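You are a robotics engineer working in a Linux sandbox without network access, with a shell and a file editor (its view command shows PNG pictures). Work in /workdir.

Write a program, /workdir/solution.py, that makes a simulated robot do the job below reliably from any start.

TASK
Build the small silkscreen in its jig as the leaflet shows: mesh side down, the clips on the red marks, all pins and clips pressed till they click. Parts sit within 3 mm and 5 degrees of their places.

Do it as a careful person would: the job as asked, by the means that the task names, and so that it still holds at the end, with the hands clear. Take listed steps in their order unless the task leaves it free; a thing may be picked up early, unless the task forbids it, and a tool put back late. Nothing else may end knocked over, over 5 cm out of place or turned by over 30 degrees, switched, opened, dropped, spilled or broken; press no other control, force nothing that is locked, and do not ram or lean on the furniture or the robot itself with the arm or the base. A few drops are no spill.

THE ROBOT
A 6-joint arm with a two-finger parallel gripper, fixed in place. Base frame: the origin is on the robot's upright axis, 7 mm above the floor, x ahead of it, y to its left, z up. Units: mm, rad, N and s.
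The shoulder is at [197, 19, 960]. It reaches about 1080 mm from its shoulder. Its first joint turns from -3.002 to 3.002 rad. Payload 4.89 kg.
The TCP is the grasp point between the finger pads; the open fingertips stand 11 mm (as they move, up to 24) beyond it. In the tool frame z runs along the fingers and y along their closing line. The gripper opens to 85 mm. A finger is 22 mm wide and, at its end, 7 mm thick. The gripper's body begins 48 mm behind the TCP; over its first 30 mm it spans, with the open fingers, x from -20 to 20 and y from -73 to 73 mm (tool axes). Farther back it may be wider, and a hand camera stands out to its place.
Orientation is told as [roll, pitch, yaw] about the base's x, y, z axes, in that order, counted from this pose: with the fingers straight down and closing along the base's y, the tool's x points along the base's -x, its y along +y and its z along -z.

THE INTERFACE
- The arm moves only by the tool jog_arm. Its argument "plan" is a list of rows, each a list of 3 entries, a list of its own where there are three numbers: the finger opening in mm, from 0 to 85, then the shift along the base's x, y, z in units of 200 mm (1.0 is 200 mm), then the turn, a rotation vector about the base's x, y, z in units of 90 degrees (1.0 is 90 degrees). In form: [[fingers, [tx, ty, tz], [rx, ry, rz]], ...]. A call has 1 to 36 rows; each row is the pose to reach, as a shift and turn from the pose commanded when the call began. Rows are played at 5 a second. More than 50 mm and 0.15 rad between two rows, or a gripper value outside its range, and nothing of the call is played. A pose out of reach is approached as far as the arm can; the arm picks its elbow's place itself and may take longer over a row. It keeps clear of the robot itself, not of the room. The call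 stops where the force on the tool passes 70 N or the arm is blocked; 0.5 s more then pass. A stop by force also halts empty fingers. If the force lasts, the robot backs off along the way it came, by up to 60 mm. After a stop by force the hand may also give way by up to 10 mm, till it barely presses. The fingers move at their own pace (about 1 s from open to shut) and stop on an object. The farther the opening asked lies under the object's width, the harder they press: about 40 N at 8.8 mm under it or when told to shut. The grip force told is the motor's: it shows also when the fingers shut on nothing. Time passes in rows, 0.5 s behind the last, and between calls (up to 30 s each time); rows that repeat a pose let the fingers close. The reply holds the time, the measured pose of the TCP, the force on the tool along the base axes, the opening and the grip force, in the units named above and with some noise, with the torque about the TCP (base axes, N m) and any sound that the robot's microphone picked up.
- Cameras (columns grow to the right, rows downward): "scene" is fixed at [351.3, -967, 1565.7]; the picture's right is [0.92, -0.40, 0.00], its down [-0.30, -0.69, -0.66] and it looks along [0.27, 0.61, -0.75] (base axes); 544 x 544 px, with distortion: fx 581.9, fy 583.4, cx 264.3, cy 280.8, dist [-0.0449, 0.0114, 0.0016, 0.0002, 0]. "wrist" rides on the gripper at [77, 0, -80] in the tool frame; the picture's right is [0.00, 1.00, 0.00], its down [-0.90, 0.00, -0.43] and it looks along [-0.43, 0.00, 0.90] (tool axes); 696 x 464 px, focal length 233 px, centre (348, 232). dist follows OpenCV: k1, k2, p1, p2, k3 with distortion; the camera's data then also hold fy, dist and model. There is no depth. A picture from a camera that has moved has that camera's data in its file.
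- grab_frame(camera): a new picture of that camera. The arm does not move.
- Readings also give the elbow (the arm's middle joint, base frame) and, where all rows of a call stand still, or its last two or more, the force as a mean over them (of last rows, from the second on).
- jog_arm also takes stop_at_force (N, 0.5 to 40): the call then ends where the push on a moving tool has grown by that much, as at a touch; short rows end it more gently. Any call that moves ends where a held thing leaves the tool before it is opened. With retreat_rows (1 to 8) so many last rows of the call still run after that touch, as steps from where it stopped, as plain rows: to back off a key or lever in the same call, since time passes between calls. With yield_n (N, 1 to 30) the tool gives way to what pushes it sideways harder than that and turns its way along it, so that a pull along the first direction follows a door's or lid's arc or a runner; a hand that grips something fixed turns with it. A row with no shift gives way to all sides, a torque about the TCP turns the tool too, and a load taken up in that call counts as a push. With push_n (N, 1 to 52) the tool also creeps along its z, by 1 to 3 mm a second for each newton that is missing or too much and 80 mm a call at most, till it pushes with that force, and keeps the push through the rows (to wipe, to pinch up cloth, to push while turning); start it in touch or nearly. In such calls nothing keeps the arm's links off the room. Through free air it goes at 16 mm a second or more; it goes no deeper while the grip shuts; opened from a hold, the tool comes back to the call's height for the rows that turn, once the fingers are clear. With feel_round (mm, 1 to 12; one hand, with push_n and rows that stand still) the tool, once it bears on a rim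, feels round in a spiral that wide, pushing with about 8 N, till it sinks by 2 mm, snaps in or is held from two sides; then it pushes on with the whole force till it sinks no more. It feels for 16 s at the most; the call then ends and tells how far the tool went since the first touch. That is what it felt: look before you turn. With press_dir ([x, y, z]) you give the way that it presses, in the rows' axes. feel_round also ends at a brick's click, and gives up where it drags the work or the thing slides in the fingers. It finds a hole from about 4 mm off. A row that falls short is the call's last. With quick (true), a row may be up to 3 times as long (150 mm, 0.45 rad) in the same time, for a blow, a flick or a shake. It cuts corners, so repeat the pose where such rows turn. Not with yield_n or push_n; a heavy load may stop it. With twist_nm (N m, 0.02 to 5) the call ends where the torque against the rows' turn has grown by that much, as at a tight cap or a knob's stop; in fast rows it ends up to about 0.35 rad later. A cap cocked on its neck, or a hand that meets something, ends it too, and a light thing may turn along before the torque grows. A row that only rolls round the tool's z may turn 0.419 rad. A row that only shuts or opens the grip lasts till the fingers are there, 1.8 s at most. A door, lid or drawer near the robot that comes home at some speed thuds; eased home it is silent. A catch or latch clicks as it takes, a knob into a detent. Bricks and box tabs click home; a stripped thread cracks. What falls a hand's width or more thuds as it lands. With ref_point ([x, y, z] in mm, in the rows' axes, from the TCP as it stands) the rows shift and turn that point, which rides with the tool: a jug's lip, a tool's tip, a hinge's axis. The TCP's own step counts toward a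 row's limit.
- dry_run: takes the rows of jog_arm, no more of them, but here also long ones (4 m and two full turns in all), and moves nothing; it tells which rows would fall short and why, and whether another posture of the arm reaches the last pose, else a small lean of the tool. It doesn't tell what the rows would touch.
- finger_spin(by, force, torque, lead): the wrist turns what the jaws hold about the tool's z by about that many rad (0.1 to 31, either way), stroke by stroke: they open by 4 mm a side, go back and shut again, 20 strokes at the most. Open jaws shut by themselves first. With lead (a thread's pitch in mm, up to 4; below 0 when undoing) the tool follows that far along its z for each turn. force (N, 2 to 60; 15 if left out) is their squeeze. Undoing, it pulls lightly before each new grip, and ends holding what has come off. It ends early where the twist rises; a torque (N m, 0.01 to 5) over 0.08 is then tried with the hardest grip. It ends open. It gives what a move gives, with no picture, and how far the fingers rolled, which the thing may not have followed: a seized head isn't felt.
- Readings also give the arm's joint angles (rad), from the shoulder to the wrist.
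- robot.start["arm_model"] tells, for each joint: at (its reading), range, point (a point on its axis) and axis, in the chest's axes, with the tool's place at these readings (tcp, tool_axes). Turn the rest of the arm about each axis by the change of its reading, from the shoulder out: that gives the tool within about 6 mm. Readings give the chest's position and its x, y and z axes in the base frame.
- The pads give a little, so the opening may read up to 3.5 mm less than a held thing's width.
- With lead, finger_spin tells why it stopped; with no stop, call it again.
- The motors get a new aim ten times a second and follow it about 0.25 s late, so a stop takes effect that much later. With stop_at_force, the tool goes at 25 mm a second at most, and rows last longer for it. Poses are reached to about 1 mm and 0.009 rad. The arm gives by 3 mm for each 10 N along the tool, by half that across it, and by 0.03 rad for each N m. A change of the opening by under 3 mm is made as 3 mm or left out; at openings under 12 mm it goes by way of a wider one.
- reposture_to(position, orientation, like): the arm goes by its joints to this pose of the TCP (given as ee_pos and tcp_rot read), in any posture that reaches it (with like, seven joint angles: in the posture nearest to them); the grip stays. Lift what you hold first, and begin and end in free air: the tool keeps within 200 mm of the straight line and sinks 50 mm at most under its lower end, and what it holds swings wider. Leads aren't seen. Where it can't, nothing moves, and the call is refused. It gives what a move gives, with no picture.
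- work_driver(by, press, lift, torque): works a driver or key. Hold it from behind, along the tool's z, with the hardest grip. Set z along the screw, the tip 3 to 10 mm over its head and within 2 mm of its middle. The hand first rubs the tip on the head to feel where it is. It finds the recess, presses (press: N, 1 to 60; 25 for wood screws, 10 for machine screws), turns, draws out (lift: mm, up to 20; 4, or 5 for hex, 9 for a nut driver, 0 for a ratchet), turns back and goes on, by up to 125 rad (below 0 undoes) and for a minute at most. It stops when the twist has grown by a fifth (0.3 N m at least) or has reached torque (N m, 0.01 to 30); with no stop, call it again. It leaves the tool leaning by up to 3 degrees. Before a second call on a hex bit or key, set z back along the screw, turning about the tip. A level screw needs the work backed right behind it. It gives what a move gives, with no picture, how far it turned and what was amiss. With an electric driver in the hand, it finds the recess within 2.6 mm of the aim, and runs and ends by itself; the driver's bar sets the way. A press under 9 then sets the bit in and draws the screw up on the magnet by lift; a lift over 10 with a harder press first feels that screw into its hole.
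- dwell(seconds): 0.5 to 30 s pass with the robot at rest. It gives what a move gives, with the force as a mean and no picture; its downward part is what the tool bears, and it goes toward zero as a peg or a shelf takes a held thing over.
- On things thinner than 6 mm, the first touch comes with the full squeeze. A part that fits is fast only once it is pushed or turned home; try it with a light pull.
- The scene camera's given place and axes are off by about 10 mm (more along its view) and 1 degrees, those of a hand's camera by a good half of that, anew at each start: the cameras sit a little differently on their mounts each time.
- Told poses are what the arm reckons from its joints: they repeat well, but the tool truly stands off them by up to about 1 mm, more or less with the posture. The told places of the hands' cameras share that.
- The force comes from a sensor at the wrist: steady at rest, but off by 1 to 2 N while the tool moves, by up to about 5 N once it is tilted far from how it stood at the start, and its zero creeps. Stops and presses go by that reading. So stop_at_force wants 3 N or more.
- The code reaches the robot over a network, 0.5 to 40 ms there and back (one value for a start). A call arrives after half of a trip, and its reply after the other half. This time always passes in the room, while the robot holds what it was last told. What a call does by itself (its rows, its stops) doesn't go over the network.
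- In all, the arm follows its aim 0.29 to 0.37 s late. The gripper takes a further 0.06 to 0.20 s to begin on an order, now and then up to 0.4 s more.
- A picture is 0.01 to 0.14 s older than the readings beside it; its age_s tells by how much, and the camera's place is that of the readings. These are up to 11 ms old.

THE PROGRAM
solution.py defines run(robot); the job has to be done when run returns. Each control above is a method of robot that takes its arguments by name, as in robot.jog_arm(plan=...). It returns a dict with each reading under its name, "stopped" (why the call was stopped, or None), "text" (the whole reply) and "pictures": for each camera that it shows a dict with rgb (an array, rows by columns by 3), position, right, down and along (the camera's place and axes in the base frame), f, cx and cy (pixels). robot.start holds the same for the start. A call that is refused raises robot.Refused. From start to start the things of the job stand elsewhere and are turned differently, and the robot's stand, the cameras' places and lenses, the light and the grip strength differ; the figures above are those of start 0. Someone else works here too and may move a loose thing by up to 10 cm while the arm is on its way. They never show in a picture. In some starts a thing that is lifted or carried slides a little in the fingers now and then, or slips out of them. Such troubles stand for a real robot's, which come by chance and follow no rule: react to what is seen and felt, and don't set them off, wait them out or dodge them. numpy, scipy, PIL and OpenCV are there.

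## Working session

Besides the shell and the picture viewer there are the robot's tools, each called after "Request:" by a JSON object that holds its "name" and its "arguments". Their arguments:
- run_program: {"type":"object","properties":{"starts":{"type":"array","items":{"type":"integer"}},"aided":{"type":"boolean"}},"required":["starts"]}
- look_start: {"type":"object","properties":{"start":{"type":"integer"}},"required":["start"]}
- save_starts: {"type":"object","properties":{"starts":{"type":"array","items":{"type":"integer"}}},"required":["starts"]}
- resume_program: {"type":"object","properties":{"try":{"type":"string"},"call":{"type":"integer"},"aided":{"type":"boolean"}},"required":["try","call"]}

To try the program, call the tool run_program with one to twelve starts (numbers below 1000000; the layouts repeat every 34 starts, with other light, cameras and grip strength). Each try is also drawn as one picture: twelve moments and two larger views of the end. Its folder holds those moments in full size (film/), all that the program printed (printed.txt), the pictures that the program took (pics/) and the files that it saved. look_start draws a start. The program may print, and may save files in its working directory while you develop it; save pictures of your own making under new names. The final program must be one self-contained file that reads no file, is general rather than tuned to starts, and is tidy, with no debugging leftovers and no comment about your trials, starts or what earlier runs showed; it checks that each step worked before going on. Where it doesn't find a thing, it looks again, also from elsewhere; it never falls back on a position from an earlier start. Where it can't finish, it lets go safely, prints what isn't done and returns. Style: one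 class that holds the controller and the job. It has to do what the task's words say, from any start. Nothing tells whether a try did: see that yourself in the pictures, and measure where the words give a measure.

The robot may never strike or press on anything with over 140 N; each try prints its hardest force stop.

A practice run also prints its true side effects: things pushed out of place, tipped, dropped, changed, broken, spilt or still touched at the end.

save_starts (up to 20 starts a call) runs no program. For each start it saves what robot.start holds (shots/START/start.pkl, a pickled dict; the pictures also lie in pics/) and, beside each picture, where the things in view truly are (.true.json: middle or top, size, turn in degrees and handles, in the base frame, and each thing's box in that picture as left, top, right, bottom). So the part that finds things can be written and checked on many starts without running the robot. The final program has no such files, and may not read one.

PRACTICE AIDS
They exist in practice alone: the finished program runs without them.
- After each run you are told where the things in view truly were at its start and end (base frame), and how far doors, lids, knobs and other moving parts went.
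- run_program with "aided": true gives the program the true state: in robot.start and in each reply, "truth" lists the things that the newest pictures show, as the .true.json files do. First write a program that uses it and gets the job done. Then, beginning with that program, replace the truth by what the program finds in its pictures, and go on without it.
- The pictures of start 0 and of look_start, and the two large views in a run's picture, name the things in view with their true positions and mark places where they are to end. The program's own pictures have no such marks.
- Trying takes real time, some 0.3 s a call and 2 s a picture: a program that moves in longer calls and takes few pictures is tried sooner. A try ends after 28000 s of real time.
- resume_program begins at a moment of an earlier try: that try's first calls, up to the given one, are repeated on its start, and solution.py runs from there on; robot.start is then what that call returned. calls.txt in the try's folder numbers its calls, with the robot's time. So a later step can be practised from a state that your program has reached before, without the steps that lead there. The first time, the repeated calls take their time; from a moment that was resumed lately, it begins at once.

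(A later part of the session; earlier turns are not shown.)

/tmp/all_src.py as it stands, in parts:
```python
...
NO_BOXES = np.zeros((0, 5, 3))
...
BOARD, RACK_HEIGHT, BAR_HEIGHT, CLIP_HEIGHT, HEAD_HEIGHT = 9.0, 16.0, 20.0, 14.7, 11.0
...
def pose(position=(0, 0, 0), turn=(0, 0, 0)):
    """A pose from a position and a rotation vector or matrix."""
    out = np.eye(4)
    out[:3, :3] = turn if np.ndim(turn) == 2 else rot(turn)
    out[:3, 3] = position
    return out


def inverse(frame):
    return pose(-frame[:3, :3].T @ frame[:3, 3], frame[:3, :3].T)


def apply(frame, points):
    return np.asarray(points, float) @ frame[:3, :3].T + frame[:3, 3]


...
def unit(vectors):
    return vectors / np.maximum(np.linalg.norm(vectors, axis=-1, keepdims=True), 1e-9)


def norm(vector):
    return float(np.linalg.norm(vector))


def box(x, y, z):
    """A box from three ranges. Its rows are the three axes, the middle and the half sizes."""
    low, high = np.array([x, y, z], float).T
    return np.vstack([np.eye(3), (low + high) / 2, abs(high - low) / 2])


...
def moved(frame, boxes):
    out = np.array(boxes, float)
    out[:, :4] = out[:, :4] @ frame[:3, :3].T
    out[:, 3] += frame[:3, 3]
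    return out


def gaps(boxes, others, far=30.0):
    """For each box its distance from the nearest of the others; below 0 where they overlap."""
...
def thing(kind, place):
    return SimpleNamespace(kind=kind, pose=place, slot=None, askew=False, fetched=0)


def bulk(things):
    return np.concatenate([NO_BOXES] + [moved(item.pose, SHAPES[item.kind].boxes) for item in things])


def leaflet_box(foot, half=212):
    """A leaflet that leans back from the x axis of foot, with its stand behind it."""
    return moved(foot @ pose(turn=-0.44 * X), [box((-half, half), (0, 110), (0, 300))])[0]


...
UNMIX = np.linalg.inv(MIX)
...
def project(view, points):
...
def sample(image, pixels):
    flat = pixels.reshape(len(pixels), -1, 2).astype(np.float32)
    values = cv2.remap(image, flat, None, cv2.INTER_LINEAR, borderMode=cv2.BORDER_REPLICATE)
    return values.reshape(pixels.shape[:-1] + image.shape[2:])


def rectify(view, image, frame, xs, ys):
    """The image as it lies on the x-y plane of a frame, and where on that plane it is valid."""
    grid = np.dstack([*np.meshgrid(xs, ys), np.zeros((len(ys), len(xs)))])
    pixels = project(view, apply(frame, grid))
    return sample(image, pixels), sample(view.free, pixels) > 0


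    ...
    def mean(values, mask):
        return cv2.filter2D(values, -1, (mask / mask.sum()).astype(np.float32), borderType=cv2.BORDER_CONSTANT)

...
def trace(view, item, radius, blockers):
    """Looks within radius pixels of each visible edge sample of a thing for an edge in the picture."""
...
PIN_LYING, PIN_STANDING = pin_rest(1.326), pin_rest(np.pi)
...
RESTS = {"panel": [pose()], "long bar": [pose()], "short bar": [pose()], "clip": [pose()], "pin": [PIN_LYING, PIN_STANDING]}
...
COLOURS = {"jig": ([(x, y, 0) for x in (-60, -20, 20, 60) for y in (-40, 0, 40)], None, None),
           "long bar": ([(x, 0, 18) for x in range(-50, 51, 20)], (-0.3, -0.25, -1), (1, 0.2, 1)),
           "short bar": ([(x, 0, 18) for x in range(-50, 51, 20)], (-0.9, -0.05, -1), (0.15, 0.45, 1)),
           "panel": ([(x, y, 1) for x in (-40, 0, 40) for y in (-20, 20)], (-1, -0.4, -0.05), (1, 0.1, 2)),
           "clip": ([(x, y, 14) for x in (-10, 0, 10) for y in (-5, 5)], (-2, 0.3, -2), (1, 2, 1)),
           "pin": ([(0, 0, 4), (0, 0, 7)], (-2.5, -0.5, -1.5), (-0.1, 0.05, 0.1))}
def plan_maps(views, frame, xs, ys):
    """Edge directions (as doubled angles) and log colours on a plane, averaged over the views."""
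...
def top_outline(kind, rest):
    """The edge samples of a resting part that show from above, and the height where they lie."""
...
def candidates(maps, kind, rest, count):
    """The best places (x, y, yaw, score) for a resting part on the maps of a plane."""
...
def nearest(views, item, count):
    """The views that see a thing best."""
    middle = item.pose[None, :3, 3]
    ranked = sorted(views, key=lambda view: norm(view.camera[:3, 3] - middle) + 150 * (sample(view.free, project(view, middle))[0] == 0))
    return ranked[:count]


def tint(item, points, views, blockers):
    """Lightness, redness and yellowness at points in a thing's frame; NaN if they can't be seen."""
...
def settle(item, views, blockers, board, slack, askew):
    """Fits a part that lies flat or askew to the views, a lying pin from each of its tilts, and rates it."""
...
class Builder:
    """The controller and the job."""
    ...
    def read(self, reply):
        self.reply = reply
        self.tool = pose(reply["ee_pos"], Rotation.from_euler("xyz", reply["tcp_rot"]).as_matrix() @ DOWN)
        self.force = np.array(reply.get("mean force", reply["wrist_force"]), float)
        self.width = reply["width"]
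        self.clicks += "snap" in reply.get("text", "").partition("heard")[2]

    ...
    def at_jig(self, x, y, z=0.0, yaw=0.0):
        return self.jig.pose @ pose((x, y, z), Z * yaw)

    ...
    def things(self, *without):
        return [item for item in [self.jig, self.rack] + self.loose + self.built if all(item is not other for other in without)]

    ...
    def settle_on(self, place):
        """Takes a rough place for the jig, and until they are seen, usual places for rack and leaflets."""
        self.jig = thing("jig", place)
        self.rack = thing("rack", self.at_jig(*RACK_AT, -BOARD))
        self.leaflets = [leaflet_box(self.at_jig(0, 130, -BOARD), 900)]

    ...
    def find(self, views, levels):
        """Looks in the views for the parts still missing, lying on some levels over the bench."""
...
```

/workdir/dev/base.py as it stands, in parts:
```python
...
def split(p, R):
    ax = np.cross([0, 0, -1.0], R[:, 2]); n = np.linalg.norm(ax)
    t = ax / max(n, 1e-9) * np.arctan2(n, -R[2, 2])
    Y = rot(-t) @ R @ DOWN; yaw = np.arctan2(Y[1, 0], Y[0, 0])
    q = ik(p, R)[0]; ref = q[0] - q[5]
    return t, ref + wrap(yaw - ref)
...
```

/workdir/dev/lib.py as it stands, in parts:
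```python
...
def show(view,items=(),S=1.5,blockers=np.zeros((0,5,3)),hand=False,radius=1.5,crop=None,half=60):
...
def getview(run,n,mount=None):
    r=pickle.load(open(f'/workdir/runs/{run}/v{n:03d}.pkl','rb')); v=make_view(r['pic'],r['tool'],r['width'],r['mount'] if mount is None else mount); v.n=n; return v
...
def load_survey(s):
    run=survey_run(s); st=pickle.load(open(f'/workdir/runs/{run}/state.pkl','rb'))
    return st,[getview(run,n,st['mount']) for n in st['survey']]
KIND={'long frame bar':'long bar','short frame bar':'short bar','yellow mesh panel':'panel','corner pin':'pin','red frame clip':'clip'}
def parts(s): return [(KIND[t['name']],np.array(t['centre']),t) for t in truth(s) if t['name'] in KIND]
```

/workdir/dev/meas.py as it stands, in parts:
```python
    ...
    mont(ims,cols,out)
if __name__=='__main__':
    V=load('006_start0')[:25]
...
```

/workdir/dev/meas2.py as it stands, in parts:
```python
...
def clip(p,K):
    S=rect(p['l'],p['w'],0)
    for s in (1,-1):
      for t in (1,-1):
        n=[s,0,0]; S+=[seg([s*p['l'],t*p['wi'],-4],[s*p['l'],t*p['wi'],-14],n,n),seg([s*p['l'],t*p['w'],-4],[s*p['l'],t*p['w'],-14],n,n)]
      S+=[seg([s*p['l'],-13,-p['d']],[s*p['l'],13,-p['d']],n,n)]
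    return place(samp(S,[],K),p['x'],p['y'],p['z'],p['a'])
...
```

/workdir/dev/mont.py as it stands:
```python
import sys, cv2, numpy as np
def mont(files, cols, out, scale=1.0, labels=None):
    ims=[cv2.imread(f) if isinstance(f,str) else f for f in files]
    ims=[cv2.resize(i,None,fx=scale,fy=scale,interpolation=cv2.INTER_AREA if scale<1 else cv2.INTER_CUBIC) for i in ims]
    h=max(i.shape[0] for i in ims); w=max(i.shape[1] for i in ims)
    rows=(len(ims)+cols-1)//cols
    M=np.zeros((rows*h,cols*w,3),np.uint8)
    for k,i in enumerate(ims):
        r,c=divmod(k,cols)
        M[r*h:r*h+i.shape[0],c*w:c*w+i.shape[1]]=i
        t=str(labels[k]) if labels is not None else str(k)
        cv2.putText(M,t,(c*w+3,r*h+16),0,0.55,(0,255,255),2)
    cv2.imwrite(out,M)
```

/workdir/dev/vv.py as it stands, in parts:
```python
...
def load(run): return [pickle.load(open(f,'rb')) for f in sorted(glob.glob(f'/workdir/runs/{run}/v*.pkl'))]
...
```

View /workdir/view/a.png

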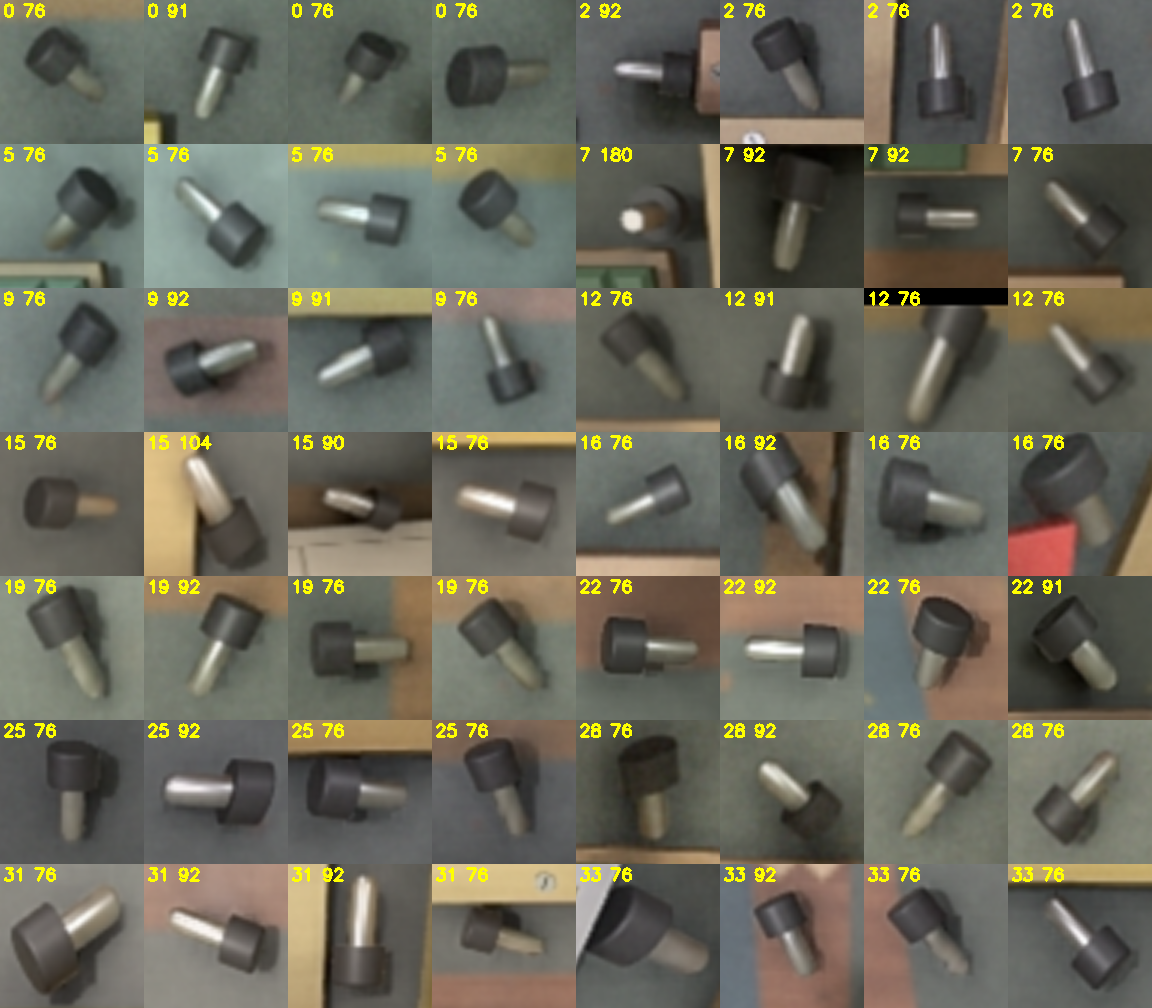

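```bash
cd /workdir && cat > dev/ds.py <<'EOF'
exec(open('/workdir/dev/lib.py').read())
from multiprocessing import Pool
import re
cv2.setNumThreads(1)
def log(*a): pass
MID={'pin':(0,0,-3.5),'clip':(0,0,7.3)}
def rec(run,n): return pickle.load(open(f'/workdir/runs/{run}/v{n:03d}.pkl','rb'))
def tlist(T):
    if not T: return []
    if isinstance(T,dict): T=T.get('things') or sum([v if isinstance(v,list) else v.get('things',[]) for v in T.values()],[])
    return T
def blank(jig,mount):
    b=Builder.__new__(Builder); b.loose,b.built,b.held,b.doubted,b.hunches=[],[],None,[],[]; b.settle_on(jig); b.mount=mount; b.chance=np.random.default_rng(0); b.setbacks=0; return b
WORLDS=pickle.load(open('/workdir/dev/worlds.pkl','rb'))
def scene(key):
    """key: start number, or (run, first, last). Gives builder, views, true loose parts."""
    if isinstance(key,int):
        st,S=load_survey(key); b=blank(st['jig'],st['mount']); b.board=tint(b.jig,COLOURS['jig'][0],S,NO_BOXES); T=parts(key); s=key
    else:
        run,a,z=key; r=rec(run,z); b=blank(r['world'][0][1],r['mount']); S=[getview(run,n) for n in range(a,z+1)]; s=int(run.split('start')[1])
        b.board=tint(b.jig,COLOURS['jig'][0],[getview(run,n,r['mount']) for n in range(5,16)],NO_BOXES)
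        for k,p,slot in r['world'][2:]:
            if slot is not None: t=thing(k,p); t.slot=slot; b.built.append(t)
        T=[]
        for n in range(z,a-1,-1):
            for t in tlist(rec(run,n)['truth']):
                c=np.array(t['centre'])
                if t['name'] in KIND and not any(k==KIND[t['name']] and norm(c-c2)<6 for k,c2,_ in T): T.append((KIND[t['name']],c,t))
        T=[(k,c,t) for k,c,t in T if not any(o.kind==k and norm(apply(o.pose,MID.get(k,(0,0,10)))-c)<5 for o in b.built)]
    P=b.jig.pose@inverse(WORLDS[s%34][0])@WORLDS[s%34][2]
    b.leaflets=[leaflet_box(P)]+[leaflet_box(b.at_jig(x,105,-9),300) for x in (640,-760)]
    return b,S,T
def again(*nums):
    out=[]
    for num in nums:
        for f in sorted(glob.glob(f'/workdir/runs/{num}_*/log.txt')):
            out+=[(f.split('/')[-2],int(l.split()[-2]),int(l.split()[-1])) for l in open(f) if ' found ' in l]
    return out
def injig(b,p): return apply(inverse(b.jig.pose),p)
EOF
cat > dev/t18.py <<'EOF'
exec(open('/workdir/dev/ds.py').read())
def job(key):
    b,S,T=scene(key)
    for k,c,t in T:
        pass
    xs, ys = np.arange(-470, 470, 1.5), np.arange(-320, 260, 1.5)
    keep=RESTS['pin']; RESTS['pin']=[]; b.find(S,[0.0]); RESTS['pin']=keep
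    known=bulk(b.things()); out=[]
    for level,rest in itertools.product([0.0] if isinstance(key,int) else [0.0,9.0],keep):
        maps=plan_maps(S,b.at_jig(0,0,level+top_outline('pin',rest)[2]-BOARD),xs,ys)
        for rank,(x,y,yaw,score) in enumerate(candidates(maps,'pin',rest,30)):
            item=thing('pin',b.at_jig(x,y,level-BOARD,yaw)@rest)
            if gaps(bulk([item])[:1],known).min()>-5:
                settle(item,nearest(S,item,4),known,b.board,3,level>0)
                e,tl=min([(norm(apply(item.pose,MID['pin'])-c),t['tilt']) for k,c,t in T if k=='pin'],default=(999,0))
                out.append(dict(pose=item.pose,merit=float(item.merit),score=float(score),rank=rank,level=level,standing=rest is PIN_STANDING,err=e,tilt=tl,at=injig(b,item.pose[:3,3]),leaf=gaps(bulk([item]),np.array(b.leaflets)).min()))
    return key,out,[(t.kind,t.pose) for t in b.loose],[(injig(b,c),c,t['tilt']) for k,c,t in T if k=='pin']
if __name__=='__main__':
    with Pool(2) as p: R=p.map(job,list(range(34))+again('016'),1)
    pickle.dump(R,open('/workdir/dev/pins.pkl','wb'))
    for key,out,_,T in R:
        s=str(key)
        for at,c,tilt in T:
            m=[o for o in out if norm(apply(o['pose'],MID['pin'])-c)<5]
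            m=max(m,key=lambda o:o['merit']) if m else None
            s+=(' %.2f'%m['merit']+('r%d'%m['rank'] if m['rank']>8 else '')) if m else f' MISS{at.round()}t{tilt}'
        F=sorted([o for o in out if o['err']>14 and o['leaf']>-3],key=lambda o:-o['merit'])[:2]
        print(s,'| false',*['%.2f%s%s'%(o['merit'],'S'*o['standing'],o['at'].round().astype(int)) for o in F])
EOF
time python dev/t18.py
```

```text
0 0.65 0.60 0.55 0.63 | false 0.31[  84 -217    2] 0.30[ -98 -139    1]
1 0.66 0.60 0.59 0.63 | false 0.28[465 -30  -1] 0.27[-330 -224   -2]
2 0.59 0.74 0.47 0.67 | false 0.31[-296 -243    2] 0.26S[-202 -186    2]
3 0.59 0.50 0.56 0.57 | false 0.33[463 -29  -1] 0.20S[448  63   2]
4 0.53 0.38 0.36 0.55 | false 0.29[-354  127   -2] 0.21S[-156 -137    2]
5 0.55 0.58 0.65 0.66 | false 0.27[  39 -222    2] 0.18S[-199 -198    2]
6 0.64 0.52 0.66 0.50 | false 0.26[133  62  -1] 0.24[140  61   2]
7 0.65 0.65 0.52 0.53 | false 0.36[123  46  -1] 0.28[74 98  2]
8 0.64 0.49 0.68 0.63 | false 0.27[  30 -189   -1] 0.20S[451 -30   2]
9 0.60 0.53 0.46 0.46 | false 0.28[461 -31   2] 0.27[ -34 -141   -1]
10 0.70 0.58 0.67 0.39 | false 0.34[-356  129   -1] 0.21S[-247   57    2]
11 0.52 0.63 0.52 0.59 | false 0.20S[-149 -138    2] 0.14[463 -30  -1]
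12 0.53 0.35 0.49 0.45 | false 0.40[-355  189   -1] 0.34[-123  -92   -1]
13 0.51 0.58 0.56 0.60 | false 0.27[-288   30   -1] 0.22[ 114 -161    1]
14 0.52 0.50 0.58 0.67 | false 0.31[  90 -100    2] 0.29[463 -29  -1]
15 0.51 0.58r9 0.53 0.50 | false 0.24[304 121  -1] 0.14[463 -29  -1]
16 0.46 0.66 0.47 0.68 | false 0.29[-221  -92    1] 0.23[-206 -203   -1]
17 0.58 0.53 0.59 0.56 | false 0.34[464 -30  -1] 0.20[-178 -157    1]
18 0.48 0.46 MISS[ 58. 103.   1.]t106 0.43 | false 0.17[ 187 -203   -2] 0.10[304 120  -1]
19 0.72 0.71 0.64 0.71 | false 0.32[-311 -206   -1] 0.30[ 225 -221   -1]
20 0.46 0.60r11 0.55 0.53 | false 0.30[ -14 -194    1] 0.24[303 119  -1]
21 0.63 0.43 0.68 0.49 | false 0.28S[-157 -132    2] 0.25[-287 -219   -1]
22 0.62 0.60 0.78 0.67 | false 0.33[  97 -220   -1] 0.27[ 308 -110    2]
23 0.49 0.41 0.43 0.37 | false 0.21[-330 -308    2] 0.21[-104  108   -1]
24 0.50 0.47 0.42 0.52 | false 0.24[313 122  -1] 0.20S[-236 -186    2]
25 0.65 0.58 0.62 0.65 | false 0.24[ -47 -229    1] 0.24S[-138 -218    2]
26 0.73 0.67 0.66 0.57 | false 0.41[ -84 -217   -1] 0.23[ -48 -206    1]
27 0.47 0.58 0.70 0.52 | false 0.31[ 224 -219   -1] 0.28[-193  -84    1]
28 0.62 0.53 0.67 0.60 | false 0.34[124  47   2] 0.28[304 121  -1]
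29 0.51 0.70 0.71 0.67 | false 0.34[123  47   2] 0.28[ -25 -220    2]
30 0.37 0.50 0.47 0.39 | false 0.21[292 -76   0] 0.20[ 111 -185    0]
31 0.61 0.62 0.69 0.63 | false 0.35[ 152 -221    2] 0.29[-25 105   0]
32 0.53 0.48 0.49 0.54 | false 0.43[ 216 -221   -1] 0.22S[ -61 -220    2]
33 0.66 0.68 0.61 0.60 | false 0.29[ 311 -197   -1] 0.28[ 280 -105   -1]
('016_start0', 61, 75) 0.69 0.50r14 | false 0.32[-113   47   12] 0.28[-216  -56    2]
('016_start0', 82, 96) 0.46 | false 0.44[-113   49    7] 0.40[-115   38    5]
('016_start0', 104, 118) 0.69 | false 0.34[-112   48    6] 0.31[  33 -138    6]
('016_start15', 48, 62) MISS[20.  7. 14.]t180 0.30r9 0.52 0.38 | false 0.29[ 164 -118    9] 0.27[ 72 -50   7]
('016_start15', 70, 84) MISS[20.  7. 14.]t180 0.39 0.34 MISS[ -47. -133.   -3.]t76 | false 0.40[-113   49    5] 0.26[ -61 -132    9]
('016_start15', 87, 100) MISS[20.  7. 14.]t180 0.62 0.61 0.46 | false 0.36[175  35   9] 0.36[26  7  3]
('016_start16', 20, 34) 0.49 0.68 0.54r26 0.57 | false 0.34[93 69 12] 0.30[133  90   6]
('016_start16', 82, 96) 0.42 0.51r11 0.50 | false 0.42[-114   48    6] 0.35[133  87   9]
('016_start16', 111, 125) 0.45 | false 0.35[133  88   8] 0.28[136 -11   5]
('016_start16', 127, 141) 0.44 | false 0.38[-115   39    3] 0.35[-355  122   -2]
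('016_start2', 62, 76) | false 0.50[-142    5    1] 0.45[-141    7   -1]
('016_start2', 88, 102) | false 0.34[-111   48   10] 0.31S[462  58   2]
('016_start2', 104, 116) | false 0.42[-113   50    7] 0.37[463 -30  -1]
('016_start28', 59, 73) 0.70 0.56 0.70 | false 0.32[-355  115   -1] 0.31[-355  122   -1]
('016_start28', 87, 101) 0.45 | false 0.40[465  72  -2] 0.34[464 -30  -1]
('016_start28', 102, 116) 0.59 | false 0.38[ -99 -154    3] 0.32[464 -30  -1]
('016_start3', 19, 33) 0.54 0.48 0.54 0.58 | false 0.28[97 73  7] 0.25[-102 -155    8]
('016_start3', 81, 95) 0.60 0.51 | false 0.41[-114   48    8] 0.34S[-117   44   14]
('016_start7', 46, 60) 0.67 0.59 0.45 0.63 | false 0.35[-115   41    4] 0.21[ 64 -87   7]
('016_start7', 68, 82) 0.71 0.61 0.55 0.52 | false 0.31[132  83   8] 0.30[133  89  10]
('016_start7', 93, 107) 0.63 0.61 0.51 0.58 | false 0.30[ 71 105   7] 0.29S[ 80 104   9]
('016_start8', 19, 33) 0.61 0.52 0.63 0.65 | false 0.35[-289 -211   11] 0.30[139 -82  10]
('016_start8', 77, 91) 0.59 0.54 0.67 | false 0.34[-113   49    7] 0.34[-101 -154    5]
('016_start8', 110, 124) MISS[89. 68. 29.]t31 | false 0.30[468  26   8] 0.29[139 -82  11]
('016_start8', 127, 141) MISS[89. 68. 29.]t31 | false 0.37[-115   37    3] 0.37[-353  182    5]
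real	4m43.467s
user	8m58.721s
sys	0m17.177s
```

```bash
cd /workdir && cat > dev/t19.py <<'EOF'
exec(open('/workdir/dev/ds.py').read())
R=pickle.load(open('/workdir/dev/pins.pkl','rb'))
ims=[];lab=[]
A=np.array([at for key,out,_,T in R[:34] for at,c,t in T]); print(A.min(0),A.max(0))
for key,out,L,T in R:
    if key in (('016_start28', 87, 101),('016_start15', 70, 84),18,('016_start16', 111, 125),('016_start8', 110, 124)):
        b,S,_=scene(key); b.loose=[thing(k,p) for k,p in L]
        for at,c,tilt in T:
            m=[o for o in out if norm(apply(o['pose'],MID['pin'])-c)<5]; m=max(m,key=lambda o:o['merit']) if m else None
            it=thing('pin',m['pose'] if m else pose(c))
            print(key,at,tilt,m and (m['merit'],gaps(bulk([it]),bulk(b.things())).min()))
            if not m or m['merit']<0.46:
                for v in nearest(S,it,2): ims.append(show(v,[],3,crop=c,half=36)); lab.append('%s'%at[:2].round())
mont(ims,6,'/workdir/view/a.png',1,lab)
EOF
python dev/t19.py
```

```text
[-323.368 -244.826   -3.383] [309.77  135.558   6.216]
18 [-261.374  -60.339   -2.983] 76 (0.48179325461387634, np.float64(30.0))
18 [ 168.378 -157.143   -1.984] 92 (0.4612000584602356, np.float64(23.49811645852001))
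18 [ 58.228 102.585   1.017] 106 None
18 [-129.354 -219.536   -2.983] 76 (0.433429479598999, np.float64(30.0))
('016_start15', 70, 84) [19.742  6.58  14.317] 180 None
('016_start15', 70, 84) [-127.905  -13.055    1.317] 104 (0.3945513069629669, np.float64(-5.3277697444947645))
('016_start15', 70, 84) [-252.739  -39.369   -0.683] 92 (0.33528196811676025, np.float64(30.0))
('016_start15', 70, 84) [ -47.437 -133.491   -2.683] 76 None
('016_start16', 111, 125) [  46.43  -198.084   -1.784] 76 (0.4473951458930969, np.float64(6.868960825198652))
('016_start28', 87, 101) [31.497 43.272  7.317] 92 (0.45485731959342957, np.float64(-0.7187401417503487))
('016_start8', 110, 124) [88.984 67.933 29.017] 31 None
```

View /workdir/view/a.png

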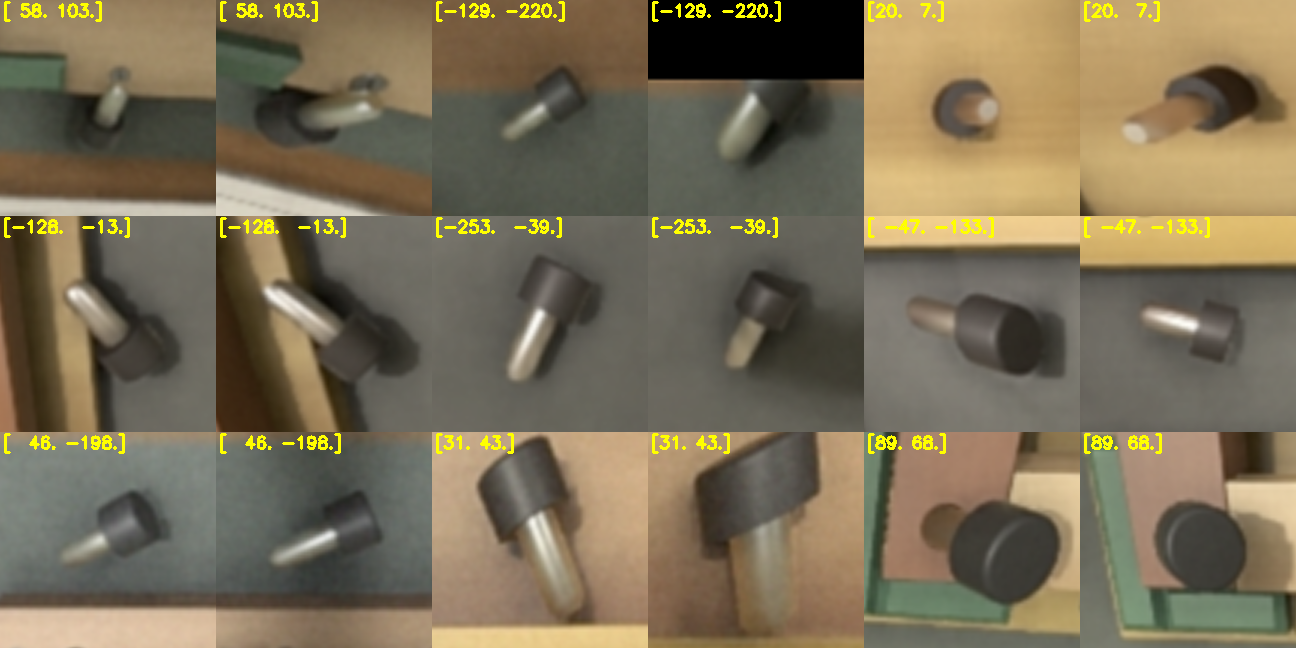

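```bash
cd /workdir && cat > dev/t19.py <<'EOF'
exec(open('/workdir/dev/ds.py').read())
R=pickle.load(open('/workdir/dev/pins.pkl','rb'))
ims=[];lab=[]
for key,out,L,T in R:
    if 'start2\'' in str(key): continue
    F=sorted([o for o in out if o['err']>14 and o['leaf']>-3 and o['merit']>0.33],key=lambda o:-o['merit'])[:1]
    if F:
        b,S,_=scene(key)
        for o in F:
            it=thing('pin',o['pose']); v=nearest(S,it,1)[0]
            ims.append(show(v,[it],3,crop=it.pose[:3,3],half=28)); lab.append('%.2f %d,%d'%(o['merit'],*o['at'][:2]))
mont(ims,7,'/workdir/view/a.png',1,lab)
EOF
python dev/t19.py
```

```text
(no output)
```

View /workdir/view/a.png

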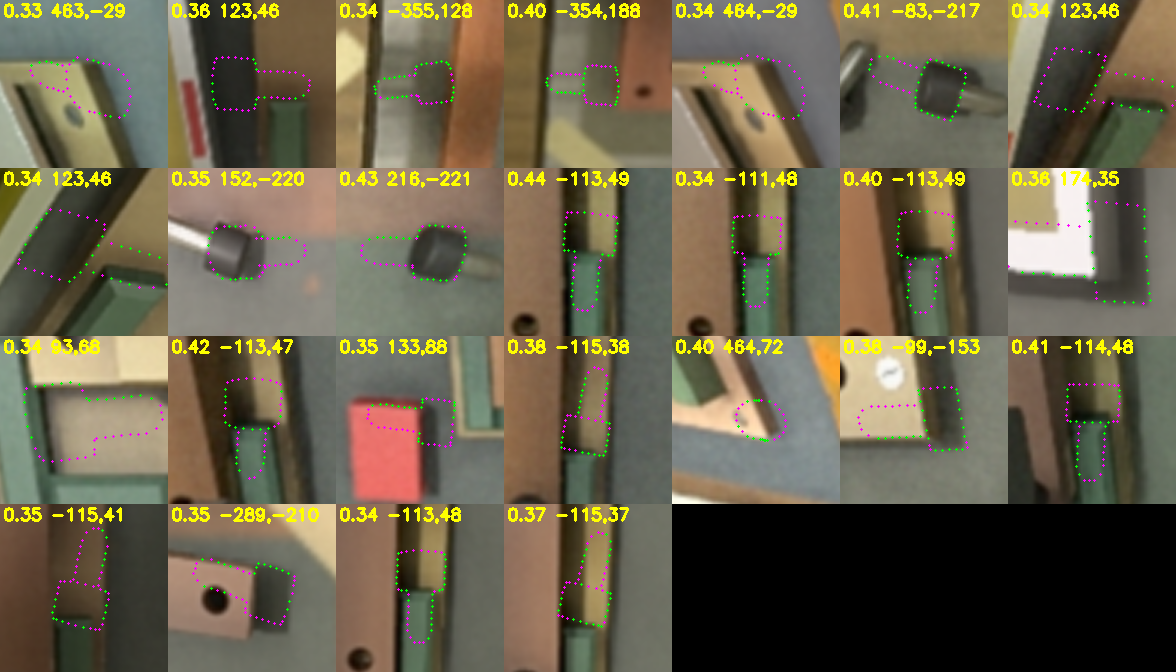

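```bash
cd /workdir && cat > dev/t20.py <<'EOF'
exec(open('/workdir/dev/ds.py').read())
R=pickle.load(open('/workdir/dev/pins.pkl','rb'))
HEAD=[(x,y,z) for x,y in ((0,0),(5,0),(-5,0),(0,5),(0,-5)) for z in (3,8)]
def feats(b,it,V,known):
    f={}
    f['head']=tint(it,HEAD,V,known)-b.board
    f['shaft']=tint(it,[(0,0,z) for z in (-7,-10,-13)],V,known)-b.board
    seen=[(v,s) for v,s in ((v,trace(v,it,1.5,known)) for v in V) if s]
    rows=[]
    for i,(v,s) in enumerate(seen):
        px=project(v,s.points); al=unit(project(v,s.points+0.3*s.edges[:,1]@it.pose[:3,:3].T)-px); ac=al[:,::-1]*(-1,1)
        shaft=s.edges[:,0,2]<-0.1
        core=project(v,apply(it.pose,np.where(shaft[:,None],np.c_[np.zeros((len(px),2)),np.maximum(s.edges[:,0,2],-14)],[[0,0,5.5]])))
        ac=ac*np.sign(((px-core)*ac).sum(1))[:,None]
        P=sample(v.tones,px[:,None,None]+np.arange(-4,4.1,1.0)[:,None,None]*ac[:,None,None]+np.array([-1.5,0,1.5])[:,None]*al[:,None,None])
        rows.append(dict(P=P,shaft=shaft,miss=s.miss,strength=s.strength,edges=s.edges,ac=ac,dist=s.local[:,2].mean()))
    f['rows']=rows
    f['spread']=np.mean([sample(v.tones,project(v,apply(it.pose,HEAD))).std(0) for v in V],axis=0)
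    f['gap']=gaps(moved(it.pose,[box((-5,5),(-5,5),(1,10)),box((-2,2),(-2,2),(-16,0))]),known)
    return f
def job(r):
    key,out,L,T=r; b,S,_=scene(key); b.loose=[thing(k,p) for k,p in L]; known=bulk(b.things())
    for o in out:
        it=thing('pin',o['pose']); o.update(feats(b,it,nearest(S,it,4),known)); o['key']=key
    return out
if __name__=='__main__':
    with Pool(2) as p: O=sum(p.map(job,[r for r in R if "start2'" not in str(r[0])],1),[])
    pickle.dump(O,open('/workdir/dev/pins2.pkl','wb'))
    T=[o for o in O if o['err']<2.5 and o['standing']==(o['tilt']>170)]; F=[o for o in O if o['err']>14 and o['leaf']>-3 and o['merit']>0.2]
    print(len(O),len(T),len(F))
    for k in ('head','shaft','spread','gap'):
        for n,A in (('T',T),('F',F)): print(k,n,*[np.nanpercentile([o[k][i] for o in A],(0,2,10,50,90,98,100)).round(2) for i in range(len(A[0][k]))])
EOF
time python dev/t20.py
```

```text
2773 200 239
head T [-1.61 -1.53 -1.27 -1.07 -0.82 -0.71 -0.52] [-0.28 -0.24 -0.21 -0.17 -0.11 -0.09 -0.06] [-0.49 -0.46 -0.42 -0.34 -0.25 -0.2  -0.16]
head F [-1.85 -1.53 -1.32 -0.96 -0.56 -0.31 -0.18] [-0.37 -0.28 -0.23 -0.11  0.03  0.13  0.37] [-0.54 -0.43 -0.38 -0.22  0.03  0.09  0.31]
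shaft T [-0.62 -0.56 -0.42 -0.13  0.24  0.43  0.54] [-0.27 -0.24 -0.22 -0.16 -0.11 -0.07 -0.03] [-0.49 -0.44 -0.38 -0.28 -0.18 -0.07 -0.02]
shaft F [-0.91 -0.79 -0.57 -0.28  0.18  0.36  0.46] [-0.49 -0.4  -0.25 -0.06  0.16  0.81  0.85] [-0.56 -0.45 -0.37 -0.18  0.02  0.1   0.16]
spread T [0.74 0.91 1.26 1.87 2.41 2.84 3.96] [0.04 0.05 0.06 0.1  0.16 0.29 0.39] [0.09 0.1  0.13 0.19 0.37 0.72 1.33]
spread F [0.24 0.47 0.89 1.59 3.37 4.22 5.15] [0.05 0.07 0.1  0.37 0.93 1.37 2.04] [0.1  0.12 0.18 0.59 1.27 1.66 2.48]
gap T [ 1.35  2.06  5.   30.   30.   30.   30.  ] [-1.37  1.72  6.11 26.72 30.   30.   30.  ]
gap F [-4.74 -2.79 -1.22  2.2  30.   30.   30.  ] [-7.95 -6.12 -3.99  3.8  30.   30.   30.  ]
real	0m9.530s
user	0m16.541s
sys	0m1.417s
```

```bash
cd /workdir && cat > dev/t21.py <<'EOF'
exec(open('/workdir/dev/ds.py').read())
O=[o for o in pickle.load(open('/workdir/dev/pins2.pkl','rb')) if o['rows'] and not np.isnan(o['head']).any()]
T=[o for o in O if o['err']<2.5 and o['standing']==(o['tilt']>170) and (o['level']==0 or o['at'][2]>5)]
F=[o for o in O if o['err']>17 and o['leaf']>-3]; Rv=[o for o in O if 6<o['err']<=17]
def cat(o,k): return np.concatenate([r[k] for r in o['rows']])
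def parts_(o):
    P=cat(o,'P'); sh=cat(o,'shaft'); hits=np.clip(cat(o,'strength')/0.5-0.4,0,1)*np.exp(-(cat(o,'miss')/0.9)**2)
    prof=P.mean(2); inner=prof[:,2]; outer=prof[:,6]
    d={}
    d['hh']=hits[~sh].mean() if (~sh).any() else 0; d['hs']=hits[sh].mean() if sh.sum()>5 else 0
    L=np.log(np.maximum(inner@UNMIX,3)**2); ch=np.c_[L[:,0]-L[:,1],L[:,1]-L[:,2]]; m=np.median(ch[~sh],0) if (~sh).any() else 0
    same=np.exp(-(np.linalg.norm(ch-m,axis=1)/0.12)**2)
    d['ch']=same[~sh].mean() if (~sh).any() else 0; d['cs']=np.exp(-(np.linalg.norm(ch-m,axis=1)/0.3)**2)[sh].mean() if sh.any() else 0
    tang=np.linalg.norm(P[:,3:6,2].mean(1)-P[:,3:6,0].mean(1),axis=1)/3; nor=np.linalg.norm(prof[:,5]-prof[:,3],axis=1)/2
    ori=nor**2/(nor**2+9*tang**2+0.04)
    d['oh']=(ori*hits)[~sh].mean() if (~sh).any() else 0; d['os']=(ori*hits)[sh].mean() if sh.sum()>5 else 0
    E=cat(o,'edges'); side=abs(E[:,1,2])>0.99
    g=[~sh&side&(E[:,0,1]>0),~sh&side&(E[:,0,1]<0),~sh&~side&(E[:,0,2]>5),~sh&~side&(E[:,0,2]<5),sh&(E[:,0,1]>0),sh&(E[:,0,1]<0)]
    v=[hits[k].mean() for k in g if k.sum()>3]; d['min']=min(v,default=0); d['geo']=np.exp(np.mean(np.log(np.array(v)+0.05))) if v else 0
    d['shine']=np.clip(np.nan_to_num(o['shaft'][0]-o['head'][0])/0.5,0,1)
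    d['col']=np.exp(-(np.maximum(0,abs(o['head']-(-1.1,-0.17,-0.33))-(0.5,0.09,0.14))**2/np.array([0.2,0.06,0.08])**2).sum())
    d['gap']=np.clip(1+min(o['gap'][0]-1,o['gap'][1]+1)/3,0,1)
    d['spread']=np.exp(-(norm(o['spread'][1:])/1.0)**2)
    d['merit']=o['merit']
    return d
for o in O: o['d']=parts_(o)
K=list(O[0]['d'])
for k in K: print(k,np.percentile([o['d'][k] for o in T],(0,2,10,50,90)).round(2),np.percentile([o['d'][k] for o in F if o['merit']>0.2],(10,50,90,98,100)).round(2))
def ev(name,f):
    t=np.sort([f(SimpleNamespace(**o['d'])) for o in T]); s=np.sort([f(SimpleNamespace(**o['d'])) for o in F])[::-1]; r=np.sort([f(SimpleNamespace(**o['d'])) for o in Rv])[::-1]
    print(name,'T',t[[0,1,2,4,10,100]].round(2),'F',s[[0,1,2,4,10,30]].round(2),'rev',r[[0,1,4]].round(2),'F>T2:',(s>t[2]).sum())
ev('merit',lambda d:d.merit)
ev('m col gap',lambda d:d.merit*d.col*d.gap)
ev('m col gap ch',lambda d:d.merit*d.col*d.gap*d.ch)
ev('m col gap ch cs',lambda d:d.merit*d.col*d.gap*d.ch*d.cs)
ev('m col gap spread',lambda d:d.merit*d.col*d.gap*d.spread)
ev('geo col gap shine',lambda d:d.geo*d.col*d.gap*d.shine)
ev('geo col gap shine ch',lambda d:d.geo*d.col*d.gap*d.shine*d.ch)
ev('geo col shine ch',lambda d:d.geo*d.col*d.shine*d.ch)
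ev('hh hs col gap shine ch',lambda d:(d.hh*d.hs)**.5*d.col*d.gap*d.shine*d.ch)
ev('ori col gap shine',lambda d:(d.oh*d.os)**.5*d.col*d.gap*d.shine)
ev('ori col gap shine ch',lambda d:(d.oh*d.os)**.5*d.col*d.gap*d.shine*d.ch)
f=lambda d:d.merit*d.col*d.gap*d.ch
for o in sorted(F,key=lambda o:-f(SimpleNamespace(**o['d'])))[:8]: print(o['key'],o['at'].round(),o['standing'],{k:round(float(v),2) for k,v in o['d'].items()})
EOF
time python dev/t21.py
```

```text
hh [0.31 0.47 0.58 0.68 0.76] [0.2  0.29 0.65 0.76 0.82]
hs [0.26 0.3  0.38 0.52 0.7 ] [0.11 0.29 0.44 0.51 0.59]
ch [0.4  0.47 0.62 0.79 0.89] [0.31 0.55 0.8  0.9  0.92]
cs [0.71 0.8  0.86 0.95 0.98] [0.11 0.71 0.96 0.98 0.99]
oh [0.16 0.23 0.33 0.46 0.54] [0.06 0.13 0.42 0.54 0.63]
os [0.16 0.19 0.24 0.35 0.49] [0.01 0.15 0.3  0.37 0.45]
min [0.09 0.15 0.23 0.42 0.58] [0.01 0.07 0.16 0.22 0.33]
geo [0.37 0.48 0.57 0.67 0.76] [0.23 0.31 0.4  0.46 0.56]
shine [0.79 1.   1.   1.   1.  ] [0.82 1.   1.   1.   1.  ]
col [0.87 0.93 1.   1.   1.  ] [0.   0.66 1.   1.   1.  ]
gap [0.88 1.   1.   1.   1.  ] [0. 1. 1. 1. 1.]
spread [0.15 0.51 0.85 0.95 0.98] [0.08 0.53 0.95 0.97 0.99]
merit [0.34 0.38 0.45 0.58 0.68] [0.21 0.27 0.34 0.4  0.44]
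merit T [0.34 0.37 0.37 0.38 0.42 0.59] F [0.44 0.42 0.41 0.4  0.37 0.34] rev [0.45 0.43 0.41] F>T2: 12
m col gap T [0.34 0.34 0.37 0.38 0.42 0.59] F [0.41 0.34 0.34 0.33 0.29 0.25] rev [0.43 0.42 0.37] F>T2: 1
m col gap ch T [0.19 0.2  0.22 0.23 0.29 0.44] F [0.34 0.25 0.25 0.24 0.22 0.18] rev [0.37 0.3  0.28] F>T2: 10
m col gap ch cs T [0.13 0.17 0.18 0.2  0.26 0.41] F [0.33 0.24 0.24 0.23 0.2  0.16] rev [0.29 0.28 0.26] F>T2: 22
m col gap spread T [0.08 0.13 0.21 0.29 0.36 0.54] F [0.39 0.32 0.32 0.3  0.27 0.22] rev [0.41 0.4  0.32] F>T2: 39
geo col gap shine T [0.37 0.38 0.39 0.48 0.51 0.69] F [0.56 0.52 0.5  0.44 0.41 0.35] rev [0.49 0.48 0.43] F>T2: 15
geo col gap shine ch T [0.22 0.23 0.26 0.27 0.34 0.53] F [0.47 0.4  0.39 0.37 0.33 0.27] rev [0.35 0.34 0.33] F>T2: 33
geo col shine ch T [0.22 0.23 0.26 0.27 0.34 0.53] F [0.47 0.4  0.39 0.37 0.33 0.27] rev [0.35 0.34 0.33] F>T2: 36
hh hs col gap shine ch T [0.2  0.21 0.23 0.27 0.31 0.46] F [0.37 0.3  0.27 0.26 0.22 0.18] rev [0.34 0.33 0.3 ] F>T2: 8
ori col gap shine T [0.21 0.23 0.23 0.26 0.28 0.4 ] F [0.24 0.2  0.19 0.18 0.16 0.11] rev [0.27 0.26 0.23] F>T2: 1
ori col gap shine ch T [0.11 0.13 0.14 0.16 0.2  0.3 ] F [0.17 0.16 0.15 0.13 0.1  0.08] rev [0.24 0.18 0.16] F>T2: 4
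26 [ -84. -217.   -1.] False {'hh': 0.69, 'hs': 0.28, 'ch': 0.84, 'cs': 0.96, 'oh': 0.49, 'os': 0.08, 'min': 0.15, 'geo': 0.56, 'shine': 1.0, 'col': 1.0, 'gap': 1.0, 'spread': 0.95, 'merit': 0.41}
29 [254. -45.   1.] False {'hh': 0.81, 'hs': 0.06, 'ch': 0.91, 'cs': 0.97, 'oh': 0.63, 'os': 0.0, 'min': 0.04, 'geo': 0.43, 'shine': 1.0, 'col': 1.0, 'gap': 1.0, 'spread': 0.99, 'merit': 0.27}
0 [  84. -217.    2.] False {'hh': 0.58, 'hs': 0.19, 'ch': 0.8, 'cs': 0.92, 'oh': 0.34, 'os': 0.03, 'min': 0.11, 'geo': 0.46, 'shine': 1.0, 'col': 1.0, 'gap': 1.0, 'spread': 0.95, 'merit': 0.31}
13 [-288.   30.   -1.] False {'hh': 0.68, 'hs': 0.11, 'ch': 0.9, 'cs': 0.98, 'oh': 0.46, 'os': 0.0, 'min': 0.1, 'geo': 0.44, 'shine': 1.0, 'col': 1.0, 'gap': 1.0, 'spread': 0.96, 'merit': 0.27}
31 [ 152. -221.    2.] False {'hh': 0.46, 'hs': 0.3, 'ch': 0.73, 'cs': 0.96, 'oh': 0.23, 'os': 0.17, 'min': 0.1, 'geo': 0.41, 'shine': 1.0, 'col': 0.94, 'gap': 1.0, 'spread': 0.95, 'merit': 0.35}
('016_start8', 127, 141) [-353.  182.    5.] False {'hh': 0.43, 'hs': 0.35, 'ch': 0.71, 'cs': 0.88, 'oh': 0.23, 'os': 0.16, 'min': 0.07, 'geo': 0.37, 'shine': 0.87, 'col': 0.9, 'gap': 1.0, 'spread': 0.85, 'merit': 0.37}
29 [123.  47.   2.] False {'hh': 0.3, 'hs': 0.52, 'ch': 0.69, 'cs': 0.46, 'oh': 0.19, 'os': 0.23, 'min': 0.09, 'geo': 0.36, 'shine': 0.89, 'col': 1.0, 'gap': 1.0, 'spread': 0.9, 'merit': 0.34}
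28 [124.  47.   2.] False {'hh': 0.3, 'hs': 0.48, 'ch': 0.69, 'cs': 0.37, 'oh': 0.15, 'os': 0.24, 'min': 0.1, 'geo': 0.36, 'shine': 0.76, 'col': 1.0, 'gap': 1.0, 'spread': 0.85, 'merit': 0.34}
real	0m1.474s
user	0m1.549s
sys	0m0.122s
```

```bash
cd /workdir && cat > dev/t19.py <<'EOF'
exec(open('/workdir/dev/ds.py').read())
ims=[];lab=[]
for key,(x,y),h in ((('016_start15', 70, 84),(-47,-133),7),(18,(58,103),7),(('016_start15', 70, 84),(20,7),33),(('016_start15', 70, 84),(20,7),17),(('016_start15', 48, 62),(-128,-13),7),(('016_start16',20,34),None,7)[:1]+((-320,-62),7)):
    b,S,T=scene(key); xs,ys=np.arange(x-45,x+45,1.5),np.arange(y-45,y+45,1.5)
    m=plan_maps(S,b.at_jig(0,0,h-9),xs,ys)
    ims.append(np.clip(np.exp(m.colours)*1.3,0,255).astype(np.uint8)[::-1,:,::-1]); lab.append(str(key)[-9:])
    ims.append(np.dstack([np.clip(np.linalg.norm(m.edges,axis=2)*300,0,255).astype(np.uint8)[::-1]]*3)); lab.append('')
    print(key,np.round(candidates(m,'pin',PIN_LYING if h==7 else PIN_STANDING,2),2).tolist())
    if x==-47:
        it=thing('pin',b.at_jig(x,y,-2))
        for v in nearest(S,it,6):
            im,va=rectify(v,v.rgb,b.at_jig(0,0,h-9),xs,ys); ims.append((np.clip(im*1.3,0,255)*va[...,None]).astype(np.uint8)[::-1,:,::-1]); lab.append(v.n)
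mont(ims,6,'/workdir/view/a.png',3,lab)
EOF
python dev/t19.py
```

```text
('016_start15', 70, 84) [[-50.0, -131.5, 2.84, 0.28], [-33.5, -137.5, 5.88, 0.11]]
18 [[52.0, 101.5, 1.82, 0.2], [62.5, 112.0, 1.01, 0.18]]
('016_start15', 70, 84) []
('016_start15', 70, 84) []
('016_start15', 48, 62) [[-134.0, -8.5, 2.03, 0.21], [-129.5, 3.5, 4.66, 0.11]]
('016_start16', 20, 34) [[-320.0, -62.0, 5.47, 0.35], [-333.5, -45.5, 2.23, 0.1]]
```

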